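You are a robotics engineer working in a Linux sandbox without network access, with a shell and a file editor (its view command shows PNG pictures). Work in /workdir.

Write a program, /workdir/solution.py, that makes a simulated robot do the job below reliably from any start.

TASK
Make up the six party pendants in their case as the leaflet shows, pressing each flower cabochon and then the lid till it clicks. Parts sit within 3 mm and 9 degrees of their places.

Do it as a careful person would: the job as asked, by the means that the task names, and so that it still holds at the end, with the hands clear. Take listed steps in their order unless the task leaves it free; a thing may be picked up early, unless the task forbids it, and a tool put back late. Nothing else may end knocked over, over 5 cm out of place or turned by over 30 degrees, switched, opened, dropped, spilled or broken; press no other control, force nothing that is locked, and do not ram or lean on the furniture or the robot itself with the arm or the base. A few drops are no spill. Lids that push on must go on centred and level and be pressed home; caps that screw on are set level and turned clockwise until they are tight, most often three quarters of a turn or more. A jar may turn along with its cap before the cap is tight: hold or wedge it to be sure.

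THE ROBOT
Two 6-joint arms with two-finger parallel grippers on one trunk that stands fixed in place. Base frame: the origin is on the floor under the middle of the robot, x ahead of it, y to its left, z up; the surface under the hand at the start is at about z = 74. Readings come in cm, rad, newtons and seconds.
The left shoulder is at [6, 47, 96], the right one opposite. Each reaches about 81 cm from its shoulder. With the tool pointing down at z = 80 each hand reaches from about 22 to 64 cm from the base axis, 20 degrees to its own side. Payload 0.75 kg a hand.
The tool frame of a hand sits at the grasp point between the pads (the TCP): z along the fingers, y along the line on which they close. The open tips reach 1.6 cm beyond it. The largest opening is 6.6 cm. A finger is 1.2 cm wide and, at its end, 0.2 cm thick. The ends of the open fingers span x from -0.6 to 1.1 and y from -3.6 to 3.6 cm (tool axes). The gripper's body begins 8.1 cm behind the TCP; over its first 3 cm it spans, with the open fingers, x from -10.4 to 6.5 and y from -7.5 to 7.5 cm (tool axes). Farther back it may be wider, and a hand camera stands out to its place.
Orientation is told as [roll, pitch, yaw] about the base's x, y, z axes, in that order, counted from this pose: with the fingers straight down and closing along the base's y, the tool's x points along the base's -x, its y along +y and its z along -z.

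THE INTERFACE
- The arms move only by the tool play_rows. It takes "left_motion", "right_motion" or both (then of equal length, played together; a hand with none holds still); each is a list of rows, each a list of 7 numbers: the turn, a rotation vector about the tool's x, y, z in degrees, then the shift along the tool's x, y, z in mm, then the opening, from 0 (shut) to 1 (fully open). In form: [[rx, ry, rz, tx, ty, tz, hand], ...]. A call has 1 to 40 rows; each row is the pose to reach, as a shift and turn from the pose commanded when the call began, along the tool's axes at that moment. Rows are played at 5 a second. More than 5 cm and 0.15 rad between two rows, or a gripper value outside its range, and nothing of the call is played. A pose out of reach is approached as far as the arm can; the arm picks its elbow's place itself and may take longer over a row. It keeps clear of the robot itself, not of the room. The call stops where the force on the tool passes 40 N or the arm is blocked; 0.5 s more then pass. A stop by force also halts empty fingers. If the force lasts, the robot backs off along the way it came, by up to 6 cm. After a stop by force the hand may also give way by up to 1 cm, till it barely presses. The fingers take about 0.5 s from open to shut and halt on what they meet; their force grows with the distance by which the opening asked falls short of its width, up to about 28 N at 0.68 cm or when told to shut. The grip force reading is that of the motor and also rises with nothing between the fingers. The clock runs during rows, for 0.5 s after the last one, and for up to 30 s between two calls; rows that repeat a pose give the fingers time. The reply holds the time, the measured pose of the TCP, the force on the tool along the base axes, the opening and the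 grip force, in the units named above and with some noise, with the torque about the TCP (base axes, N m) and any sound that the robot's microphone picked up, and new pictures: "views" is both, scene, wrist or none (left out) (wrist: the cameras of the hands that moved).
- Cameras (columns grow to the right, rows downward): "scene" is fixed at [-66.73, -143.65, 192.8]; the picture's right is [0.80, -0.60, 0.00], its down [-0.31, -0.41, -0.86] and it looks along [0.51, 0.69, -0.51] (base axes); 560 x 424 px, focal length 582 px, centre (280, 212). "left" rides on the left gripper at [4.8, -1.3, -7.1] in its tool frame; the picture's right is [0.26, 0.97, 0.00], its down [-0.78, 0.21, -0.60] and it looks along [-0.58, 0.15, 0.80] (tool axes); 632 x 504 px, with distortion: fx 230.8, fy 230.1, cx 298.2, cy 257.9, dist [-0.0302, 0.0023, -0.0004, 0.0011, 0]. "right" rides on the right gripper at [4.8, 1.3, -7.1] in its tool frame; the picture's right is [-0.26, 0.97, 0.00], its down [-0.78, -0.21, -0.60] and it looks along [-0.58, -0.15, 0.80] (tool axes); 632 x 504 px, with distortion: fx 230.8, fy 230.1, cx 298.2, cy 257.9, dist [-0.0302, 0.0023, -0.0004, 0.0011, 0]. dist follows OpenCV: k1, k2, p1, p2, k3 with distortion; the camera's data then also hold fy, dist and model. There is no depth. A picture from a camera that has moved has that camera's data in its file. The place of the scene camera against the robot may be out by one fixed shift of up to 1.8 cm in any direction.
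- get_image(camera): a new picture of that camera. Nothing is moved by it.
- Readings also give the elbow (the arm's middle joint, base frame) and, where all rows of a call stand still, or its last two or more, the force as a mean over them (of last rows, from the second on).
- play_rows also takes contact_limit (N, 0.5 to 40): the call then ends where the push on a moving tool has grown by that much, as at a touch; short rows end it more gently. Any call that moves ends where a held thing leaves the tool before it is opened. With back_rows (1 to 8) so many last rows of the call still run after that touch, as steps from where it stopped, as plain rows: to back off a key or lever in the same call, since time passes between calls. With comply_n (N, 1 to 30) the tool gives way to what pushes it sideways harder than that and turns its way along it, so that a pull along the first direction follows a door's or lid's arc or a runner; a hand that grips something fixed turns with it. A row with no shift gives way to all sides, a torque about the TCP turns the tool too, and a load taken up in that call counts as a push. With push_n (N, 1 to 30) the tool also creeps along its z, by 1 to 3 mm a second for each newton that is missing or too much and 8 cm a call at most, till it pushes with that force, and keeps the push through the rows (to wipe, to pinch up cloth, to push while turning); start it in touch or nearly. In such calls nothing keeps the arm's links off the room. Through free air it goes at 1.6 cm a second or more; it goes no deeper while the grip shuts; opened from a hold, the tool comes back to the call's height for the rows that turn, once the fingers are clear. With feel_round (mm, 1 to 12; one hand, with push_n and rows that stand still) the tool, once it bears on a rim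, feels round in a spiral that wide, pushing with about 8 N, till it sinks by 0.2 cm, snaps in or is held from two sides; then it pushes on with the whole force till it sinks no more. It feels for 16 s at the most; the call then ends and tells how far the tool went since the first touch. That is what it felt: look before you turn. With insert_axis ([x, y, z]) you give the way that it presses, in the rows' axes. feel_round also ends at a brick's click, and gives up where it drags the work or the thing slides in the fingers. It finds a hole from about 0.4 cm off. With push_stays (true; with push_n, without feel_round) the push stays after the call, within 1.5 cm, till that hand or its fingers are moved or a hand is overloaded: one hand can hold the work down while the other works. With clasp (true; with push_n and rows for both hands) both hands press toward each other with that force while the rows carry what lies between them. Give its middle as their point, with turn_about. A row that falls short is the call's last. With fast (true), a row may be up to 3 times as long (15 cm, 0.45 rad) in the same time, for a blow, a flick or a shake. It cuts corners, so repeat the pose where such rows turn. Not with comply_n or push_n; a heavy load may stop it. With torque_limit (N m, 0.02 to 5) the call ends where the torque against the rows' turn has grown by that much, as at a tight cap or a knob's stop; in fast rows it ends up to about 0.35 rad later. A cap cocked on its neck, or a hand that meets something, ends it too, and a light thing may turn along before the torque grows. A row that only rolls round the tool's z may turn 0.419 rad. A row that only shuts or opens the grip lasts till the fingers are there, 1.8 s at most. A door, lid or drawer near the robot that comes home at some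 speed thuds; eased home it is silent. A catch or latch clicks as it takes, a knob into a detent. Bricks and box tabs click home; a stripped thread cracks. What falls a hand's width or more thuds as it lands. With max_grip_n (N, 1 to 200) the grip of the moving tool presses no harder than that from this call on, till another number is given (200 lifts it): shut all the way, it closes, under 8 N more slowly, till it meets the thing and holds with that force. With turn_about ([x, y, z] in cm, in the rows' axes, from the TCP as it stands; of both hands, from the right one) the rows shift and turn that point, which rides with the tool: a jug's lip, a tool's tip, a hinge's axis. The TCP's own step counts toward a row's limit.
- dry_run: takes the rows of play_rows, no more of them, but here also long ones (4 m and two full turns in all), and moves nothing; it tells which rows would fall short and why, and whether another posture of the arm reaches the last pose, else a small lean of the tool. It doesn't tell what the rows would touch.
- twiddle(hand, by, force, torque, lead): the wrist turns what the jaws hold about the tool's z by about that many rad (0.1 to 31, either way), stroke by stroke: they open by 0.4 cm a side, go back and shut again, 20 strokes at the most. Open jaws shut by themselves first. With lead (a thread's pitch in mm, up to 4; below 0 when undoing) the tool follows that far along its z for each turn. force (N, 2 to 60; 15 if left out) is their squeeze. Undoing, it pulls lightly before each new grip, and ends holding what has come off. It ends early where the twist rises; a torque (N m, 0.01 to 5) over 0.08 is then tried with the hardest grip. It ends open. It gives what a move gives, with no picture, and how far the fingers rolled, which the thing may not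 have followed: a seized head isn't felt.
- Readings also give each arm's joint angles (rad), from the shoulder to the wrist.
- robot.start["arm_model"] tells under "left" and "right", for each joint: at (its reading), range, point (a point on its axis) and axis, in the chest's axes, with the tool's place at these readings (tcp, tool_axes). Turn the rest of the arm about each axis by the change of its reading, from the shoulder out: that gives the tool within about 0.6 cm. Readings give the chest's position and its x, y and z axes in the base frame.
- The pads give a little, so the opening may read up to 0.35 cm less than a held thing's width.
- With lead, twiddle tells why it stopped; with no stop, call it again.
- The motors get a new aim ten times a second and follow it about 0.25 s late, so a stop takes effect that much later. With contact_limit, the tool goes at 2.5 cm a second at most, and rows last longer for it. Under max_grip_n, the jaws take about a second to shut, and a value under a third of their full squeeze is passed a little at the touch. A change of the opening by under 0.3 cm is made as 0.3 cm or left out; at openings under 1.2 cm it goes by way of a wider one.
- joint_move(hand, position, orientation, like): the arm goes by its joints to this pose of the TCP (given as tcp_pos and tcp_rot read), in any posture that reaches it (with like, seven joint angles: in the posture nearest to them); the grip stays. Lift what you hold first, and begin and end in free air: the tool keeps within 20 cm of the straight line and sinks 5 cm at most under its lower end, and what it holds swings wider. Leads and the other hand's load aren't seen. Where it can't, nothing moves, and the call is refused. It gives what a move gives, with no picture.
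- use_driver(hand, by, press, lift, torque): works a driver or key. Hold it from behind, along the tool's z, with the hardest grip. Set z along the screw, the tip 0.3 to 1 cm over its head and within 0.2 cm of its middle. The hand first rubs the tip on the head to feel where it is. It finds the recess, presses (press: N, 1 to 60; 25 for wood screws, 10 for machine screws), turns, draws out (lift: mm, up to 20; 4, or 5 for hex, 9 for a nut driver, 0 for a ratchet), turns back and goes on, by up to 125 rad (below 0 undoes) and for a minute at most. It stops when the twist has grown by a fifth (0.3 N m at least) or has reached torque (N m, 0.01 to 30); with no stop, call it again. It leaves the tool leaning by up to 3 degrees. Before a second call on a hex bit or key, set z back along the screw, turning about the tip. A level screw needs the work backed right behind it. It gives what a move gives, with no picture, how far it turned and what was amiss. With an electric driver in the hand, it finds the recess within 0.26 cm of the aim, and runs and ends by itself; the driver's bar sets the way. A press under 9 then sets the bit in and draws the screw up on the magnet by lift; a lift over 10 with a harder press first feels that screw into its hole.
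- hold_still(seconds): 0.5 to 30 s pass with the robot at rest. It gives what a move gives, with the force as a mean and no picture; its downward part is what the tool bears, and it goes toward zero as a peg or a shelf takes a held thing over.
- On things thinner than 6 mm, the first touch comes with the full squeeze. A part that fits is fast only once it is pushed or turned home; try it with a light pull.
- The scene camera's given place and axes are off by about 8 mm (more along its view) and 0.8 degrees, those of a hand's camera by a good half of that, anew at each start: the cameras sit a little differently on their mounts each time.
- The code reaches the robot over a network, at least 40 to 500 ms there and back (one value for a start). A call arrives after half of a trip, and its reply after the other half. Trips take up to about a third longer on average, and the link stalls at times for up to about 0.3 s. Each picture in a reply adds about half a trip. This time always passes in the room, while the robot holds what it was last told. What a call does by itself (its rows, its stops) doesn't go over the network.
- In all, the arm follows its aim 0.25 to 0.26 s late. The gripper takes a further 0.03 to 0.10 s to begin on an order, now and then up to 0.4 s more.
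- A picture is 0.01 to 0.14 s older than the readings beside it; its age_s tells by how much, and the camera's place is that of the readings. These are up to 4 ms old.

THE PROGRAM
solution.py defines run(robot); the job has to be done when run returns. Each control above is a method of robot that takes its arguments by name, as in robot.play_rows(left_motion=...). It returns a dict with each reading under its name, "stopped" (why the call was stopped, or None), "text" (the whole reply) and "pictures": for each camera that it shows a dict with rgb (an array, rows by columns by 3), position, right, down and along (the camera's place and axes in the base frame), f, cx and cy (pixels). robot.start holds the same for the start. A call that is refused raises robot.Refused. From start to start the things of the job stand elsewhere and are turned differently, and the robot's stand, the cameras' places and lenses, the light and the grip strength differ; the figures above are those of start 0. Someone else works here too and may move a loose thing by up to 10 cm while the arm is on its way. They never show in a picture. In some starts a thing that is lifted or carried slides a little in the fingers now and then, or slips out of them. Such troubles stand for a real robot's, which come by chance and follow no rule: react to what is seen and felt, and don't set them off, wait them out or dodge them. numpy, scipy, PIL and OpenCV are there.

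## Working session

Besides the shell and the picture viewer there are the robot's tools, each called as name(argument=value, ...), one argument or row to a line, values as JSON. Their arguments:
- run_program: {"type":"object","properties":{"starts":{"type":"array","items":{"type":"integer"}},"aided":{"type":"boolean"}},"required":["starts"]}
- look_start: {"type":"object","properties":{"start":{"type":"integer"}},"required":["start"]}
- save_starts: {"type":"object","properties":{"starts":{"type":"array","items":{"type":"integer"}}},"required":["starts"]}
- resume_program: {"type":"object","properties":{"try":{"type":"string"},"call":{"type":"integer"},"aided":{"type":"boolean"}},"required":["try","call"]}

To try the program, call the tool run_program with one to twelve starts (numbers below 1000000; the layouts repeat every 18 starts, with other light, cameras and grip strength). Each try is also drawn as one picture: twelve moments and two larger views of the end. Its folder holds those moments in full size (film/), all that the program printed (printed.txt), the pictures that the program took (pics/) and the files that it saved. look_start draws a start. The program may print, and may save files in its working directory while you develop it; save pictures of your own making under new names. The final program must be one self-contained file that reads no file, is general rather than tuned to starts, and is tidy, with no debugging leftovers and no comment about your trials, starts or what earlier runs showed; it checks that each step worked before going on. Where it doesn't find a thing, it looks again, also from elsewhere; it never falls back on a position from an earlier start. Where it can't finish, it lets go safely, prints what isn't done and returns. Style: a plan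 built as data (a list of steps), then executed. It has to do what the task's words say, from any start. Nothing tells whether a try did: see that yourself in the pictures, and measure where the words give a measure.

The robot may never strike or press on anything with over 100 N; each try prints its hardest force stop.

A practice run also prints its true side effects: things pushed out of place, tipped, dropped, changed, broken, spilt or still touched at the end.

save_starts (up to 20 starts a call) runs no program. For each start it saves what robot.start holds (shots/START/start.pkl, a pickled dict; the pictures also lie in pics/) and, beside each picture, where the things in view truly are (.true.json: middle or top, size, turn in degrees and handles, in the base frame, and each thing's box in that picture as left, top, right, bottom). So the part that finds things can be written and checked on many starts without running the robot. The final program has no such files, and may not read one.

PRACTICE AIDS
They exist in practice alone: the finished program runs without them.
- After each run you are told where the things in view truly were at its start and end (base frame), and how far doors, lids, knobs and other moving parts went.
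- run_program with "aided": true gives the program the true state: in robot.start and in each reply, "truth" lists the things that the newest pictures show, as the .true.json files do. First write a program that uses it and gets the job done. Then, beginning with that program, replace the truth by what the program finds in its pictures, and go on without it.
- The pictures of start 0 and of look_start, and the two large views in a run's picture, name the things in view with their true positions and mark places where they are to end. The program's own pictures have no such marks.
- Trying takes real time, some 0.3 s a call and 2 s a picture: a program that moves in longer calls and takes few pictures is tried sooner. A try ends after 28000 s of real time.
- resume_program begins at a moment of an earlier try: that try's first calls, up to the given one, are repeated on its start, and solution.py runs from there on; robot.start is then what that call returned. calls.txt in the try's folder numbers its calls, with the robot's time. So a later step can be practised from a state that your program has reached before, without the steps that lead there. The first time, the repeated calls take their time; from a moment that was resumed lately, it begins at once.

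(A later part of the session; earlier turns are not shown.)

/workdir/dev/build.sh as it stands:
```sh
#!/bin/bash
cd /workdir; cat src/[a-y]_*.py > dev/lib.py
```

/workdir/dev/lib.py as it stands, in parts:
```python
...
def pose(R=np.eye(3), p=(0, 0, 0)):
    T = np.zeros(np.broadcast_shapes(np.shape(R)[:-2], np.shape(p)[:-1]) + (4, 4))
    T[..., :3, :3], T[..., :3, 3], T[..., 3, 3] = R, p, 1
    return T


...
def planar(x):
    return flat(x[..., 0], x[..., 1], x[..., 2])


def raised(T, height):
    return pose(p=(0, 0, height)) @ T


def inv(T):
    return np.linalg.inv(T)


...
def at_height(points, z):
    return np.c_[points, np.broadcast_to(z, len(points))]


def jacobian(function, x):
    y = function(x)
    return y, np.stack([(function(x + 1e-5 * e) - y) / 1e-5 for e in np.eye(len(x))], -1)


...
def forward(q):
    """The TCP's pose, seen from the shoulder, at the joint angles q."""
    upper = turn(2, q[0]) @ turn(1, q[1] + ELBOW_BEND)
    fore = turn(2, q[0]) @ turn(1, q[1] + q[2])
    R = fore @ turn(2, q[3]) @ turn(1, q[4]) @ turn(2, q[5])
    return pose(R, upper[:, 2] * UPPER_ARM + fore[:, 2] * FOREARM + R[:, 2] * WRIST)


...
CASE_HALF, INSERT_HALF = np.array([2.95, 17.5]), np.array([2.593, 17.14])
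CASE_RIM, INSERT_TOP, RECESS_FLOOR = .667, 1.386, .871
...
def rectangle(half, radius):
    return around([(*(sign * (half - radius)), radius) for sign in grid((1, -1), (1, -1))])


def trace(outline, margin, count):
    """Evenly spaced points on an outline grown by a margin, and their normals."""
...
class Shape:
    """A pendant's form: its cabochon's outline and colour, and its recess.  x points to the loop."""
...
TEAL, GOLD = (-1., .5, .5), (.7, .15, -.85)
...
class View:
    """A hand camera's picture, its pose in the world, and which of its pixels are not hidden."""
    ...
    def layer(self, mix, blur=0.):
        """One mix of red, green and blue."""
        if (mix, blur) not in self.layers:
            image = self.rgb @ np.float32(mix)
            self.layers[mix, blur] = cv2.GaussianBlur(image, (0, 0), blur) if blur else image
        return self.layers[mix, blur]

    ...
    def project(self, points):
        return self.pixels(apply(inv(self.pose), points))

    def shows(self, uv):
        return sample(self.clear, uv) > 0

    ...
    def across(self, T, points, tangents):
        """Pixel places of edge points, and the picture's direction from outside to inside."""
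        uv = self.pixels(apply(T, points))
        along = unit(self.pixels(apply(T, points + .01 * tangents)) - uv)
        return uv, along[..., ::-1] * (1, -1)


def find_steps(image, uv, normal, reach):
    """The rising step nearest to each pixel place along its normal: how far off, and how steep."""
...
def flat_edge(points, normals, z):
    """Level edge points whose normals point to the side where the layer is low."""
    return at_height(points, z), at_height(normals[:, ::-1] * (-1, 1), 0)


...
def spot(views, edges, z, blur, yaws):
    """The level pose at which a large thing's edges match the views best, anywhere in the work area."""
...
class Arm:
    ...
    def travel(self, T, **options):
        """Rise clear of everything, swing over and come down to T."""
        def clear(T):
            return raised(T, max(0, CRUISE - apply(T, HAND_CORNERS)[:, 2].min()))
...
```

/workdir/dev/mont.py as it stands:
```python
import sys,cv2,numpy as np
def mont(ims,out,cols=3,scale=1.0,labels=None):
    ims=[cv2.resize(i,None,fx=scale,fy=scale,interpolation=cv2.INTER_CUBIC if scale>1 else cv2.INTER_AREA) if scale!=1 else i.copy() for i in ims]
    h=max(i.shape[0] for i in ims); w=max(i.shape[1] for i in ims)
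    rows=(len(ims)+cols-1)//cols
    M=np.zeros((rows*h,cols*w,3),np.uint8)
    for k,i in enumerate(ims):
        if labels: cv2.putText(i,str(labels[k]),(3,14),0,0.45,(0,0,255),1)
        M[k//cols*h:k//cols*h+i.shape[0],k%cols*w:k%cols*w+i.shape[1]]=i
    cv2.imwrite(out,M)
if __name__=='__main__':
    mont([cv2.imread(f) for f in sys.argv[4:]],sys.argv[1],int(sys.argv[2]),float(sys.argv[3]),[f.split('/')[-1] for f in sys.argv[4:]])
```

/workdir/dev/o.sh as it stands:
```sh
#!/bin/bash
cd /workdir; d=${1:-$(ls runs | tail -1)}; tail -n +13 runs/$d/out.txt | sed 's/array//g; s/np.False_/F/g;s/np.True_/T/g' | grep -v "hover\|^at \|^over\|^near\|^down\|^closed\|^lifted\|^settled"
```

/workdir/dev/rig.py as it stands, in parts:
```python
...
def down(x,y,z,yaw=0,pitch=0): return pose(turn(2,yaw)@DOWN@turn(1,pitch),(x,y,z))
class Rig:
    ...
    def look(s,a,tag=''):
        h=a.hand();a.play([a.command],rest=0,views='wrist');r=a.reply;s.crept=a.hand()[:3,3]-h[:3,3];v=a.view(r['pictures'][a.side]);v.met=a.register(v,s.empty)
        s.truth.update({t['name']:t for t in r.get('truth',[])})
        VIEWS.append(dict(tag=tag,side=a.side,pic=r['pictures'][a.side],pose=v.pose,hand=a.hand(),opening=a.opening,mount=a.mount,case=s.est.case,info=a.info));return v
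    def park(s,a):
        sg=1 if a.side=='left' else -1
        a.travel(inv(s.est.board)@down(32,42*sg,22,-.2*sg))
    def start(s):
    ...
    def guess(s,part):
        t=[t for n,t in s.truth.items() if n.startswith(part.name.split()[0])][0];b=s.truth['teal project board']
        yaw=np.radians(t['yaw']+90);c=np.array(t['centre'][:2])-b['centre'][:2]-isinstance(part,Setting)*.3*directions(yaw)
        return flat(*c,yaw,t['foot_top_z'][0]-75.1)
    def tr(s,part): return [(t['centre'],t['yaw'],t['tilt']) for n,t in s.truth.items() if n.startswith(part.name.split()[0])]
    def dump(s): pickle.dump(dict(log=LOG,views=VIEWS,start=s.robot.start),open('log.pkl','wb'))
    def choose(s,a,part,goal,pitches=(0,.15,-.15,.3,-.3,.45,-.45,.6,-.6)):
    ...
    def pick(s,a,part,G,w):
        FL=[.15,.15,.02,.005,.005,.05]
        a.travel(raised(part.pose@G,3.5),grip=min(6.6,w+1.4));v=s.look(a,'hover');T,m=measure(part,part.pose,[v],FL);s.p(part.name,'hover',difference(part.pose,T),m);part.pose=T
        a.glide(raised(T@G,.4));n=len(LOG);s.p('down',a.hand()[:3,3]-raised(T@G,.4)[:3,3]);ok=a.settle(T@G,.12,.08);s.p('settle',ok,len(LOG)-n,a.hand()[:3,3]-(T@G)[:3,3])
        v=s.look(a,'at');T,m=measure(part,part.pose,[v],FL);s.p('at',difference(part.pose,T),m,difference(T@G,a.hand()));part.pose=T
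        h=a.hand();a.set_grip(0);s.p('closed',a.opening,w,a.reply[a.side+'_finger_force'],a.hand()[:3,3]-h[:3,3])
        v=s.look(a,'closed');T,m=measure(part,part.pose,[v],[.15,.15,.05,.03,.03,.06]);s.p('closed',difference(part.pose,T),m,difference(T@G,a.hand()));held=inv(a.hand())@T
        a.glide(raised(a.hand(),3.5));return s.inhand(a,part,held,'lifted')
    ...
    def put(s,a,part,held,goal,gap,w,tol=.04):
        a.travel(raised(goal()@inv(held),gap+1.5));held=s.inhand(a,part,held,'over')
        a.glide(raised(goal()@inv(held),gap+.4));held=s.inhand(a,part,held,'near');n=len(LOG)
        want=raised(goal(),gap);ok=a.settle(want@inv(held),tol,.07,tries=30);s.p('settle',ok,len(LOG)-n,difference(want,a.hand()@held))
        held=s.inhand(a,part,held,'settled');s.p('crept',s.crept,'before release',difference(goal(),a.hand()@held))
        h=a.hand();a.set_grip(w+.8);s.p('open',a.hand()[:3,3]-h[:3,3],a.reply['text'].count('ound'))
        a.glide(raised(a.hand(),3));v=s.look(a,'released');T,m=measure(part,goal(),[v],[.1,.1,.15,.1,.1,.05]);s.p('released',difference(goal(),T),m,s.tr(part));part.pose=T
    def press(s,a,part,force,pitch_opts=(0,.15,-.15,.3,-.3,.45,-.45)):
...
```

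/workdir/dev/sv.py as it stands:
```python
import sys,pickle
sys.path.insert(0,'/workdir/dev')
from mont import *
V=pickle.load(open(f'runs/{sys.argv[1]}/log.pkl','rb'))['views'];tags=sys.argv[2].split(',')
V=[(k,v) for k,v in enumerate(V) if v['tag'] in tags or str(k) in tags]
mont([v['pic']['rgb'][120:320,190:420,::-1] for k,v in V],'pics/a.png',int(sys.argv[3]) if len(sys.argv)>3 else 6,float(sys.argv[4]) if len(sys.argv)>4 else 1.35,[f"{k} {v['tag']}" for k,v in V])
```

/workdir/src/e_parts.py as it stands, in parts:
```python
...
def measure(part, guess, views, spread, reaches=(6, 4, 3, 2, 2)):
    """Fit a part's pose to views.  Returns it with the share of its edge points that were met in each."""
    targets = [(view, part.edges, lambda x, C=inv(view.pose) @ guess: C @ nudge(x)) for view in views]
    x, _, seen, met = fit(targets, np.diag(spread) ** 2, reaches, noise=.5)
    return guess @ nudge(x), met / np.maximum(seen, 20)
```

```bash
cd /workdir; cat > dev/t3.py <<'E'
import sys,pickle
sys.path.insert(0,'/workdir/dev')
from lib import *
from mont import mont
V=pickle.load(open('runs/011_start2/log.pkl','rb'))['views']
ims=[]
for k,e in enumerate(V):
    v=View(e['pic']);v.pose=e['pose']
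    for sy in(1,-1):
        c=v.project(np.array([[-7.5,sy*15.5,2.2]]))[0]
        if 60<c[0]<570 and 40<c[1]<260 and np.linalg.norm(e['pose'][:3,3]-[-7.5,sy*15.5,2.2])<26:
            im=cv2.resize(cv2.getRectSubPix(e['pic']['rgb'][...,::-1].copy(),(160,130),tuple(map(float,c))),None,fx=3,fy=3,interpolation=cv2.INTER_CUBIC)
            im=(255*np.clip(im/190.,0,1)**.8).astype(np.uint8)
            for z,col in((0,(255,0,0)),(2.2,(0,0,255))):
                p=at_height(trace(rectangle(CASE_HALF,.3),0,120)[0]+[-7.5,0],z)
                for u in (v.project(p)-c+[80,65])*3-.5: cv2.circle(im,(int(u[0]*16),int(u[1]*16)),14,col,-1,cv2.LINE_AA,4)
            ims.append(im)
print(len(ims));mont(ims[:12],'pics/a.png',4)
E
python3 dev/t3.py
```

```text
8
```

View /workdir/pics/a.png

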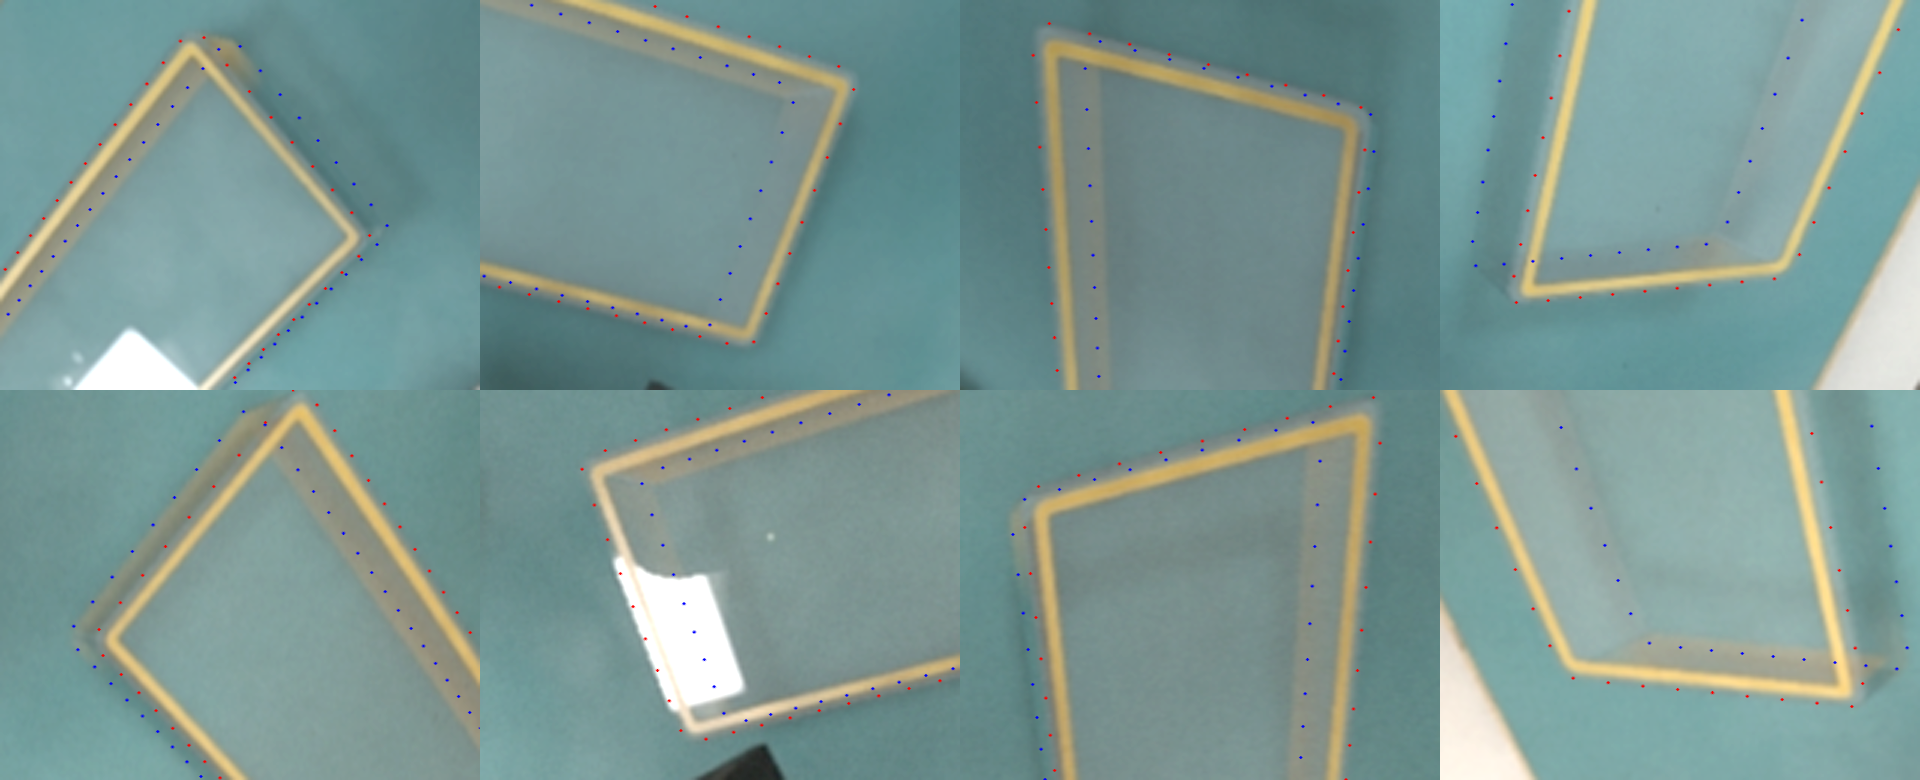

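```bash
cd /workdir; cat > dev/t4.py <<'E'
import sys,pickle
sys.path.insert(0,'/workdir/dev')
from lib import *
np.set_printoptions(precision=3,suppress=True,linewidth=170)
V=pickle.load(open('runs/011_start2/log.pkl','rb'))['views']
vs=[]
for e in V[2:6]+V[8:]:
    v=View(e['pic']);v.pose=e['pose'];v.clear[200:]=0;vs.append(v)
def pts(p):
    o=[]
    for s in(1,-1):
        q,n=trace(rectangle(p[:2]+s*p[2],.01),0,160);o.append(flat_edge(q+p[4:6],s*n,p[3]))
    return np.vstack([a for a,b in o]),np.vstack([b for a,b in o])
p=np.array([2.65,17.2,.1,2.2,-7.5,0])
for R in(4,3,2,2):
    ob=[]
    for v in vs:
        P,D=pts(p);uv,n=v.across(inv(v.pose),P,D);off,st=find_steps(v.layer(GOLD),uv,n,R);ob.append((v,(st>8)&v.shows(uv)&(np.linalg.norm(P-v.pose[:3,3],axis=1)<22),uv+n*off[:,None],n))
    for it in range(3):
        r,J=jacobian(lambda p:np.concatenate([((v.project(pts(p)[0])-m)*n).sum(1)[k] for v,k,m,n in ob]),p);w=1/(1+(r/.5)**2);p=p-np.linalg.solve(J.T@(J*w[:,None]),J.T@(w*r))
    print(p,np.median(abs(r)),len(r))
E
python3 dev/t4.py
```

```text
[ 2.66  17.206  0.107  2.257 -7.487  0.003] 0.18799092086819652 922
[ 2.66  17.206  0.107  2.263 -7.485  0.004] 0.19959451772691209 917
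[ 2.66  17.206  0.107  2.264 -7.485  0.004] 0.2042653885477862 917
[ 2.66  17.205  0.107  2.264 -7.485  0.004] 0.20537324285848818 917
```

```bash
cd /workdir; cat >> src/e_parts.py <<'E'
class Lid(Part):
    wall, grip_height = 2.26, .9
    name, symmetry, grips = 'lid', 2, np.zeros(1)
    LINE = [(trace(rectangle(np.array([2.66, 17.205]) + .107 * side, .01), 0, 160), side) for side in (1, -1)]

    def __init__(self):
        super().__init__(Shape('lid', 0, rectangle(CASE_HALF, .2), 2, 'clear', (0, 0, 0), (0,)))

    def edges(self, eye):
        """Both edges of the gold line on its top."""
        return [(GOLD, *flat_edge(points, side * normals, self.wall)) for (points, normals), side in self.LINE]


E
dev/build.sh; cat > solution.py <<'E'
import sys
sys.path.insert(0,'/workdir/dev')
from rig import *
def run(robot):
  r=Rig(robot)
  try:
    r.start();L,R=r.arms['left'],r.arms['right'];a=L
    p=Lid();a.travel(down(0,10,24,0,.2));v=r.look(a,'survey');x=spot([v],p.edges,2.26,.25,np.arange(-1.5,1.51,.03));r.p(x)
    p.pose,m=measure(p,planar(x),[v],[.4,.4,.02,.002,.002,.04]);r.p(p.pose[:3,3],m)
    goal=lambda:raised(r.est.case,CASE_RIM)
    _,G,w,B,pt=r.choose(a,p,goal());r.p('-----',p.name,pt,G)
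    held=r.pick(a,p,G,w);r.put(a,p,held,goal,.85,w-.1,.06)
    p.pose=raised(p.pose,2.26-1.1)
    r.press(a,p,range(0,30,3));r.p('lid',r.tr(p));r.park(a)
  finally: r.dump()
E
sed -i 's/if n.startswith(part.name.split()\[0\])\]$/if n.startswith(part.name.split()[0].replace("lid","clear"))]/' dev/rig.py; grep -n "def tr" dev/rig.py
```

```text
43:    def tr(s,part): return [(t['centre'],t['yaw'],t['tilt']) for n,t in s.truth.items() if n.startswith(part.name.split()[0].replace("lid","clear"))]
```

run_program(
  starts=[2],
  aided=true,
)

```text
start 2: the program ran to its end; ended at 245 s after 128 calls; force stops 3, the hardest at 40 N; side effects: none; picture: runs/012_start2/film.png
truly, at the start (base frame, cm): round pendant setting middle [51.5, 35.9, 75.5], turned -139.0 degrees; square pendant setting middle [28.9, 11.9, 75.5], turned 122.0 degrees; teardrop pendant setting middle [56.8, 16.2, 75.5], turned -136.0 degrees; hexagon pendant setting middle [55.0, 7.0, 75.5], turned -122.0 degrees; oval pendant setting middle [51.7, 27.1, 75.5], turned -125.0 degrees; triangle pendant setting middle [57.2, 39.1, 75.0], turned 3.0 degrees; red flower cabochon middle [30.4, -26.3, 75.7], turned -175.0 degrees; yellow flower cabochon middle [32.0, -19.4, 75.7], turned 139.0 degrees; blue flower cabochon middle [57.0, -10.3, 75.7], turned -105.0 degrees; pink flower cabochon middle [52.8, -3.2, 75.7], turned -99.0 degrees; purple flower cabochon middle [45.6, -29.9, 75.7], turned 55.0 degrees; green flower cabochon middle [57.6, -16.2, 75.7], turned -77.0 degrees; clear pendant case lid middle [36.0, 4.0, 76.2], turned -90.0 degrees; teal project board middle [43.5, 4.0, 74.5], turned -90.0 degrees; long pendant case middle [47.0, 4.0, 75.8], turned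 -90.0 degrees
truly, at the end (base frame, cm): round pendant setting middle [51.5, 35.9, 75.5], turned -139.0 degrees; square pendant setting middle [28.9, 12.0, 75.5], turned 122.0 degrees; teardrop pendant setting middle [56.8, 16.2, 75.5], turned -135.0 degrees; hexagon pendant setting middle [55.1, 7.1, 75.5], turned -122.0 degrees; oval pendant setting middle [51.7, 27.1, 75.5], turned -125.0 degrees; triangle pendant setting middle [57.2, 39.2, 75.0], turned 3.0 degrees; red flower cabochon middle [30.4, -26.3, 75.7], turned -175.0 degrees; yellow flower cabochon middle [32.0, -19.4, 75.7], turned 139.0 degrees; blue flower cabochon middle [57.0, -10.3, 75.7], turned -104.0 degrees; pink flower cabochon middle [52.8, -3.2, 75.7], turned -98.0 degrees; purple flower cabochon middle [45.6, -29.9, 75.7], turned 55.0 degrees; green flower cabochon middle [57.6, -16.2, 75.7], turned -77.0 degrees; clear pendant case lid middle [42.7, 6.5, 76.9], turned -94.0 degrees
```

```bash
cd /workdir; d=$(ls runs | tail -1); tail -n +13 runs/$d/out.txt | sed 's/array//g; s/np.False_/F/g;s/np.True_/T/g'| cut -c1-220; sed -i 's/\[120:320,190:420,::-1\]/[(slice(0,400),slice(0,632),slice(None,None,-1)) if len(sys.argv)>5 else (slice(120,320),slice(190,420),slice(None,None,-1))]/' dev/sv.py; python3 dev/sv.py $d at,lifted,over,settled,released,pressed 3 1 full
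```

```text
[-7.333  0.     0.03 ]
[-7.495  0.077  0.01 ] [0.575]
----- lid 0.15 [[-0.     1.    -0.    -0.   ]
 [ 0.989  0.     0.149  0.131]
 [ 0.149  0.    -0.989  0.962]
 [ 0.     0.     0.     1.   ]]
lid hover [ 0.014 -0.071 -0.025 -0.003  0.002 -0.   ] [0.793]
down [-0.257 -0.163 -0.277]
settle True 10 [ 0.009  0.098 -0.016]
at [ 0.009  0.008  0.008  0.003 -0.001  0.001] [0.815] [ 0.075 -0.013  0.025  0.008 -0.    -0.009]
closed 5.81 5.899920002666631 31.8 [-0.044  0.042  0.021]
closed [-0.025  0.004  0.017  0.001 -0.009  0.001] [0.815] [ 0.125 -0.026  0.015  0.019  0.001 -0.007]
lifted [ 0.002  0.002  0.003 -0.008 -0.001  0.001] [0.904] 5.81 (F, 0, ([ 44, 242]), ([ 41, 225]))
over [-0.003  0.002  0.002  0.     0.002  0.   ] [1.] 5.81 (F, 0, ([ 37, 400]), ([ 25, 368]))
near [ 0.026  0.002 -0.003 -0.007 -0.016  0.   ] [1.] 5.81 (F, 0, ([ 25, 383]), ([ 19, 280]))
settle False 28 [-1.444  1.729 -0.272 -0.011 -0.024  0.002]
settled [ 0.016  0.001  0.025  0.01  -0.011 -0.001] [0.994] 5.85 (F, 0, ([ 24, 385]), ([ 20, 323]))
crept [0. 0. 0.] before release [-1.545  1.659  0.625 -0.002 -0.035  0.001]
open [ 0.011 -0.023  0.009] 0
released [-0.073  0.001 -0.597 -0.008 -0.04  -0.   ] [0.438] [([45.5, 5.6, 77.3], -91.0, 13)]
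press pitch 0
0 [-0.554 -0.248 -0.916] [0.388 0.174] [16.5, -16.3, 10.5] None ['stops so far: 2, the hardest at 40 N'] {'stops so far': '2, the hardest at 40 N'}
3 [-0.547 -0.239 -0.915] [0.77  0.341] [-4.3, 2.8, 10.3] None ['stops so far: 2, the hardest at 40 N'] {'stops so far': '2, the hardest at 40 N'}
6 [-0.518 -0.209 -0.967] [1.133 0.487] [-17.0, 15.5, 13.8] None ['stops so far: 2, the hardest at 40 N'] {'stops so far': '2, the hardest at 40 N'}
9 [-0.473 -0.224 -0.968] [1.464 0.644] [-0.4, -3.8, 19.7] None ['stops so far: 2, the hardest at 40 N'] {'stops so far': '2, the hardest at 40 N'}
12 [-0.433 -0.229 -0.978] [1.766 0.804] [-24.8, 19.6, 22.1] None ['stops so far: 2, the hardest at 40 N'] {'stops so far': '2, the hardest at 40 N'}
15 [-0.418 -0.24  -0.967] [2.059 0.973] [19.8, -20.8, 4.2] stopped in row 2 (left hand): the force on the tool passed its limit at 40 N (the readings are from after the stop); the commanded pose is now the measured one [
pressed [ 0.314  0.013 -0.442 -0.102 -0.013 -0.012] [0.656] [([42.7, 6.5, 76.9], -94.0, 14)]
lid [([42.7, 6.5, 76.9], -94.0, 14)]
```

View /workdir/pics/a.png

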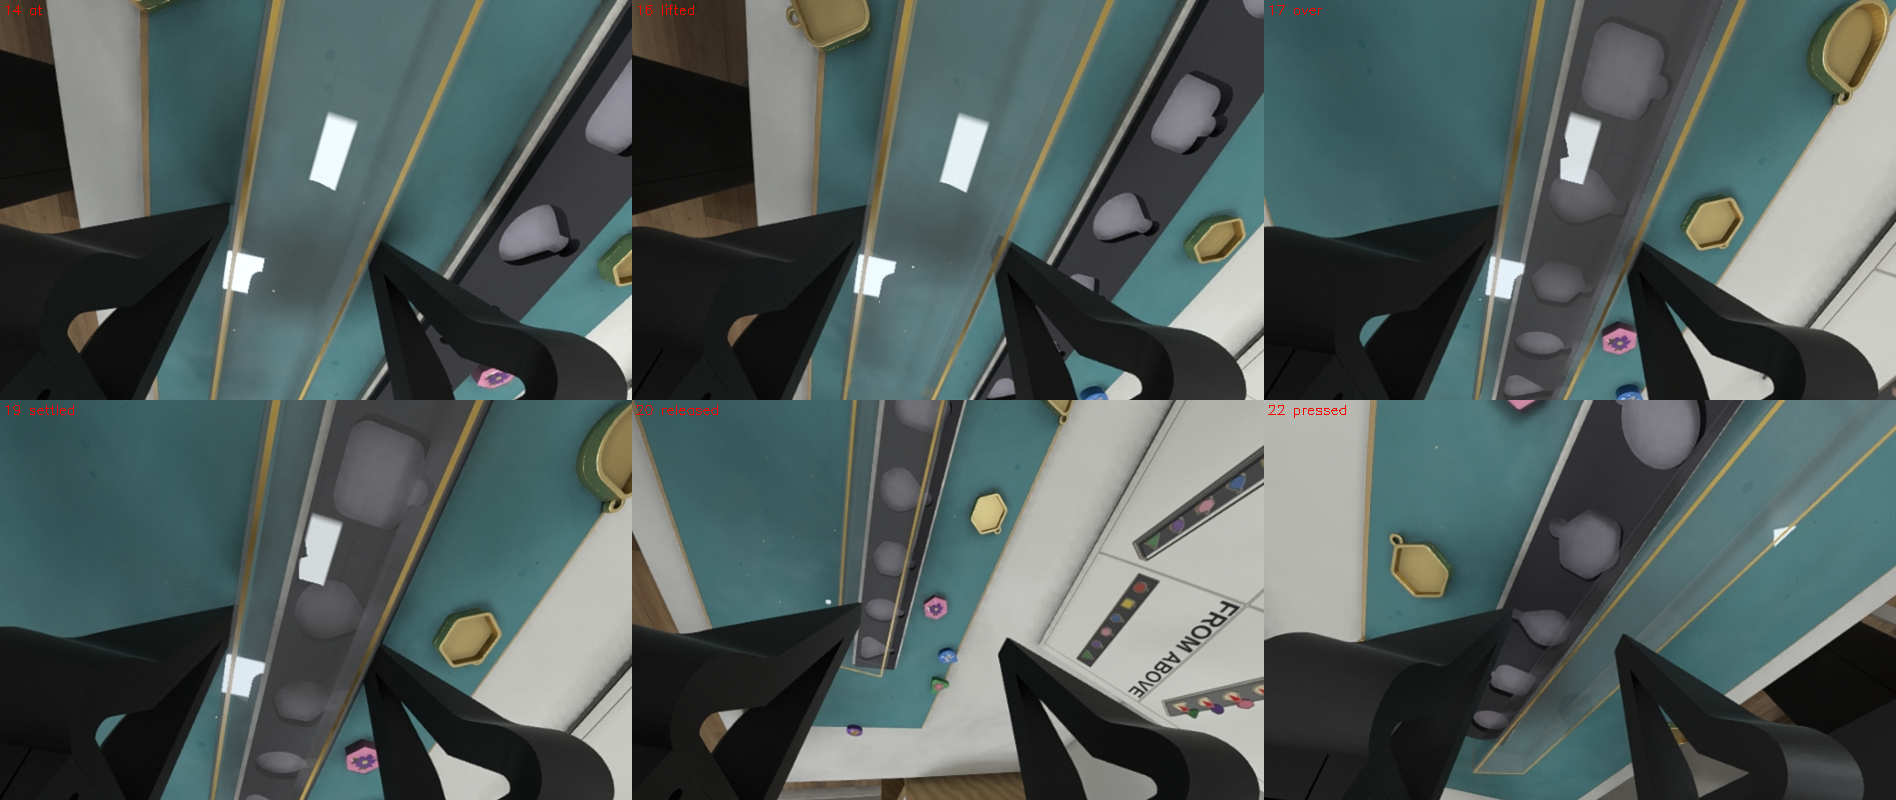

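```bash
cd /workdir; cat > dev/t5.py <<'E'
import sys,pickle
sys.path.insert(0,'/workdir/dev')
from lib import *
np.set_printoptions(precision=0,suppress=True,linewidth=170)
L=pickle.load(open(f'runs/{sys.argv[1]}/log.pkl','rb'))['log']
for k,e in list(enumerate(L))[int(sys.argv[2]):int(sys.argv[3])]:
    f=lambda q:forward(q)[:3,3]*10
    print(k,e['n'],'%.2f'%e['q'][2],'want',(e['goal']-e['q0'])*1e3,'dc',(e['c']-e['c0'])[:3]*1e3,'got',(e['q']-e['q0'])*1e3,'lag',(e['q']-e['c'])[:3]*1e3,'mm',f(e['q'])-f(e['goal']),(e['stopped'] or '')[:30])
E
python3 dev/t5.py 012_start2 28 66
```

```text
28 10 0.32 want [ 151.  414. -813.   22.  384.  178.] dc [ 154.  459. -814.] got [ 153.  357. -693.   24.  312.  173.] lag [ -2. -46. 128.] mm [ 2.  0. -2.] 
29 1 0.39 want [  -2.   76. -124.   -2.   57.    4.] dc [ -4.  25. -10.] got [ -0. -10.  66.  -0. -44.  -2.] lag [  2. -82. 204.] mm [-1.  3. -5.] 
30 1 0.39 want [  -3.   64. -143.    0.    0.    0.] dc [ -2. -15.  39.] got [-1.  0.  0. -4.  7. -3.] lag [  3. -65. 164.] mm [-13.  15.  -3.] 
31 1 0.38 want [   0.   69. -155.    0.    0.    0.] dc [  0.  11. -17.] got [-0.  4. -8. -1.  7.  0.] lag [  2. -73. 173.] mm [-13.  15.  -3.] 
32 1 0.38 want [   0.   72. -159.    0.    0.    0.] dc [  0.  13. -19.] got [-2. -1.  2.  1. -7. -2.] lag [  1. -86. 194.] mm [-13.  13.  -3.] 
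33 1 0.40 want [   2.   67. -150.    0.    0.    0.] dc [5. 0. 6.] got [ -0.  -9.  18.   0. -12.  -1.] lag [ -5. -96. 207.] mm [-13.  13.  -3.] 
34 1 0.42 want [   2.   66. -147.    0.    0.    0.] dc [ 1. -5. 15.] got [ -1. -10.  20.   2. -12.  -2.] lag [  -6. -101.  211.] mm [-13.  13.  -3.] 
35 1 0.43 want [   2.   64. -145.    0.    0.    0.] dc [ 1. -5. 16.] got [ 0. -3.  7. -1.  1.  2.] lag [ -7. -99. 202.] mm [-14.  14.  -3.] 
36 1 0.41 want [   2.   68. -152.    0.    0.    0.] dc [ 1.  6. -6.] got [  0.   7. -14.  -0.  10.   1.] lag [ -8. -98. 194.] mm [-14.  14.  -3.] 
37 1 0.41 want [   2.   69. -155.    0.    0.    0.] dc [  1.  15. -24.] got [ 0.  2. -4.  0.  2.  0.] lag [  -9. -111.  213.] mm [-14.  14.  -3.] 
38 1 0.43 want [   2.   69. -155.    0.    0.    0.] dc [  1.   8. -10.] got [  0. -12.  25.  -0. -19.  -5.] lag [ -10. -131.  248.] mm [-14.  14.  -4.] 
39 1 0.45 want [   2.   65. -147.    0.    0.    0.] dc [  1. -10.  27.] got [ -1. -10.  19.   1. -13.  -2.] lag [ -12. -130.  240.] mm [-14.  14.  -3.] 
40 1 0.44 want [   2.   64. -144.    0.    0.    0.] dc [ 1. -5. 16.] got [  0.   6. -12.  -0.  10.   4.] lag [ -12. -119.  212.] mm [-14.  14.  -3.] 
41 1 0.44 want [   2.   66. -149.    0.    0.    0.] dc [  1.  14. -23.] got [0. 0. 0. 0. 0. 0.] lag [ -13. -134.  235.] mm [-14.  14.  -3.] 
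42 1 0.44 want [   2.   66. -149.    0.    0.    0.] dc [ 1.  6. -6.] got [ 0. -1.  2.  0. -1. -0.] lag [ -14. -140.  243.] mm [-14.  14.  -3.] 
43 1 0.43 want [   2.   66. -149.    0.    0.    0.] dc [ 1.  5. -4.] got [  0.   7. -14.   0.   9.  -0.] lag [ -15. -138.  233.] mm [-14.  14.  -3.] 
44 1 0.44 want [   2.   67. -151.    0.    0.    0.] dc [  1.  14. -22.] got [ -0.  -7.  15.   1. -12.  -1.] lag [ -15. -160.  270.] mm [-14.  14.  -4.] 
45 1 0.47 want [   1.   64. -145.    0.    0.    0.] dc [ 0. -4. 15.] got [  0. -11.  22.  -1. -16.  -1.] lag [ -16. -167.  278.] mm [-14.  14.  -4.] 
46 1 0.46 want [   1.   62. -141.    0.    0.    0.] dc [ 1. -7. 20.] got [ 1.  2. -4. -2.  3.  1.] lag [ -16. -158.  254.] mm [-14.  14.  -4.] 
47 1 0.46 want [   1.   63. -143.    0.    0.    0.] dc [  1.   8. -11.] got [ 0.  0.  0.  0. -1.  0.] lag [ -16. -166.  266.] mm [-14.  15.  -4.] 
48 1 0.47 want [   0.   62. -142.    0.    0.    0.] dc [ 0.  5. -5.] got [-0. -2.  4.  2. -3. -1.] lag [ -17. -173.  274.] mm [-13.  15.  -4.] 
49 1 0.49 want [   0.   61. -141.    0.    0.    0.] dc [ 0.  4. -1.] got [  0. -10.  21.  -1. -15.  -1.] lag [ -17. -188.  296.] mm [-13.  15.  -4.] 
50 1 0.49 want [   0.   60. -138.    0.    0.    0.] dc [ 0. -6. 18.] got [ 0. -1.  2.  0. -1.  0.] lag [ -16. -182.  280.] mm [-13.  15.  -4.] 
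51 1 0.50 want [   0.   60. -138.    0.    0.    0.] dc [ 0.  5. -5.] got [ 0. -6. 12.  0. -7. -2.] lag [ -16. -193.  296.] mm [-13.  15.  -4.] 
52 1 0.50 want [   0.   60. -138.    0.    0.    0.] dc [0. 0. 5.] got [ 1.  1. -3. -1.  2.  3.] lag [ -16. -193.  288.] mm [-13.  15.  -4.] 
53 1 0.49 want [   0.   61. -139.    0.    0.    0.] dc [  0.   8. -10.] got [ 0.  3. -6.  0.  5.  0.] lag [ -15. -197.  292.] mm [-13.  15.  -4.] 
54 1 0.49 want [   0.   62. -141.    0.    0.    0.] dc [  0.  10. -14.] got [-0. -1.  3.  1. -2. -0.] lag [ -16. -208.  308.] mm [-13.  15.  -4.] 
55 1 0.49 want [   0.   61. -141.    0.    0.    0.] dc [ 0.  4. -3.] got [ 0.  1. -1.  0.  1.  0.] lag [ -15. -212.  310.] mm [-13.  15.  -4.] 
56 1 0.50 want [   0.   61. -140.    0.    0.    0.] dc [ 0.  7. -7.] got [-0. -1.  2.  2. -2. -0.] lag [ -16. -220.  319.] mm [-13.  15.  -4.] 
57 1 0.50 want [   0.   60. -139.    0.    0.    0.] dc [ 0.  4. -2.] got [ 0. -5.  9.  0. -7. -2.] lag [ -16. -229.  331.] mm [-13.  15.  -4.] stopped in row 1 (left hand): 
58 2 0.53 want [  0. -26. -48.   0.  74.   7.] dc [   1. -310.  102.] got [   2. -242.   27.    1.  -61.    0.] lag [ -14. -163.  257.] mm [ 22. -23. 106.] 
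59 35 0.69 want [   35.   150.    95.   -98.   -98. -3336.] dc [ 36. 152. 355.] got [   33.   118.   164.   -92.  -142. -3221.] lag [ -17. -195.   64.] mm [-2.  2. -2.] stopped in row 17 (left hand):
60 2 0.56 want [   2.   44.  -58.   -5.   20. -116.] dc [  -0.   13. -182.] got [  -1.   -2. -134.  -24.  -28.   22.] lag [ -18. -210.  112.] mm [ 19. -28.  53.] 
61 1 0.70 want [   3.   48.   77.   18.   46. -137.] dc [  0.   7. 195.] got [ -1.  -1. 142.  25.   8. -16.] lag [ -19. -219.   60.] mm [-1.  0. 10.] 
62 1 0.57 want [   4.   49.  -65.   -7.   38. -121.] dc [   0.    6. -188.] got [  -3.   -2. -130.   -8.    6.   -9.] lag [ -21. -227.  117.] mm [ 17. -24.  52.] 
63 1 0.72 want [   6.   51.   65.    2.   33. -112.] dc [  1.   6. 182.] got [  2.   7. 147.  17.   2.  -6.] lag [ -21. -225.   82.] mm [-5.  6.  2.] 
64 1 0.59 want [   4.   44.  -81.  -16.   30. -106.] dc [   2.    6. -176.] got [   1.    5. -134.  -14.    4.   -5.] lag [ -22. -227.  124.] mm [ 15. -18.  40.] 
65 1 0.70 want [   4.   39.   52.   -1.   26. -101.] dc [  0.   6. 170.] got [  1.  10. 112.  19.  12. -11.] lag [ -21. -222.   66.] mm [-4.  7. -1.] 
```

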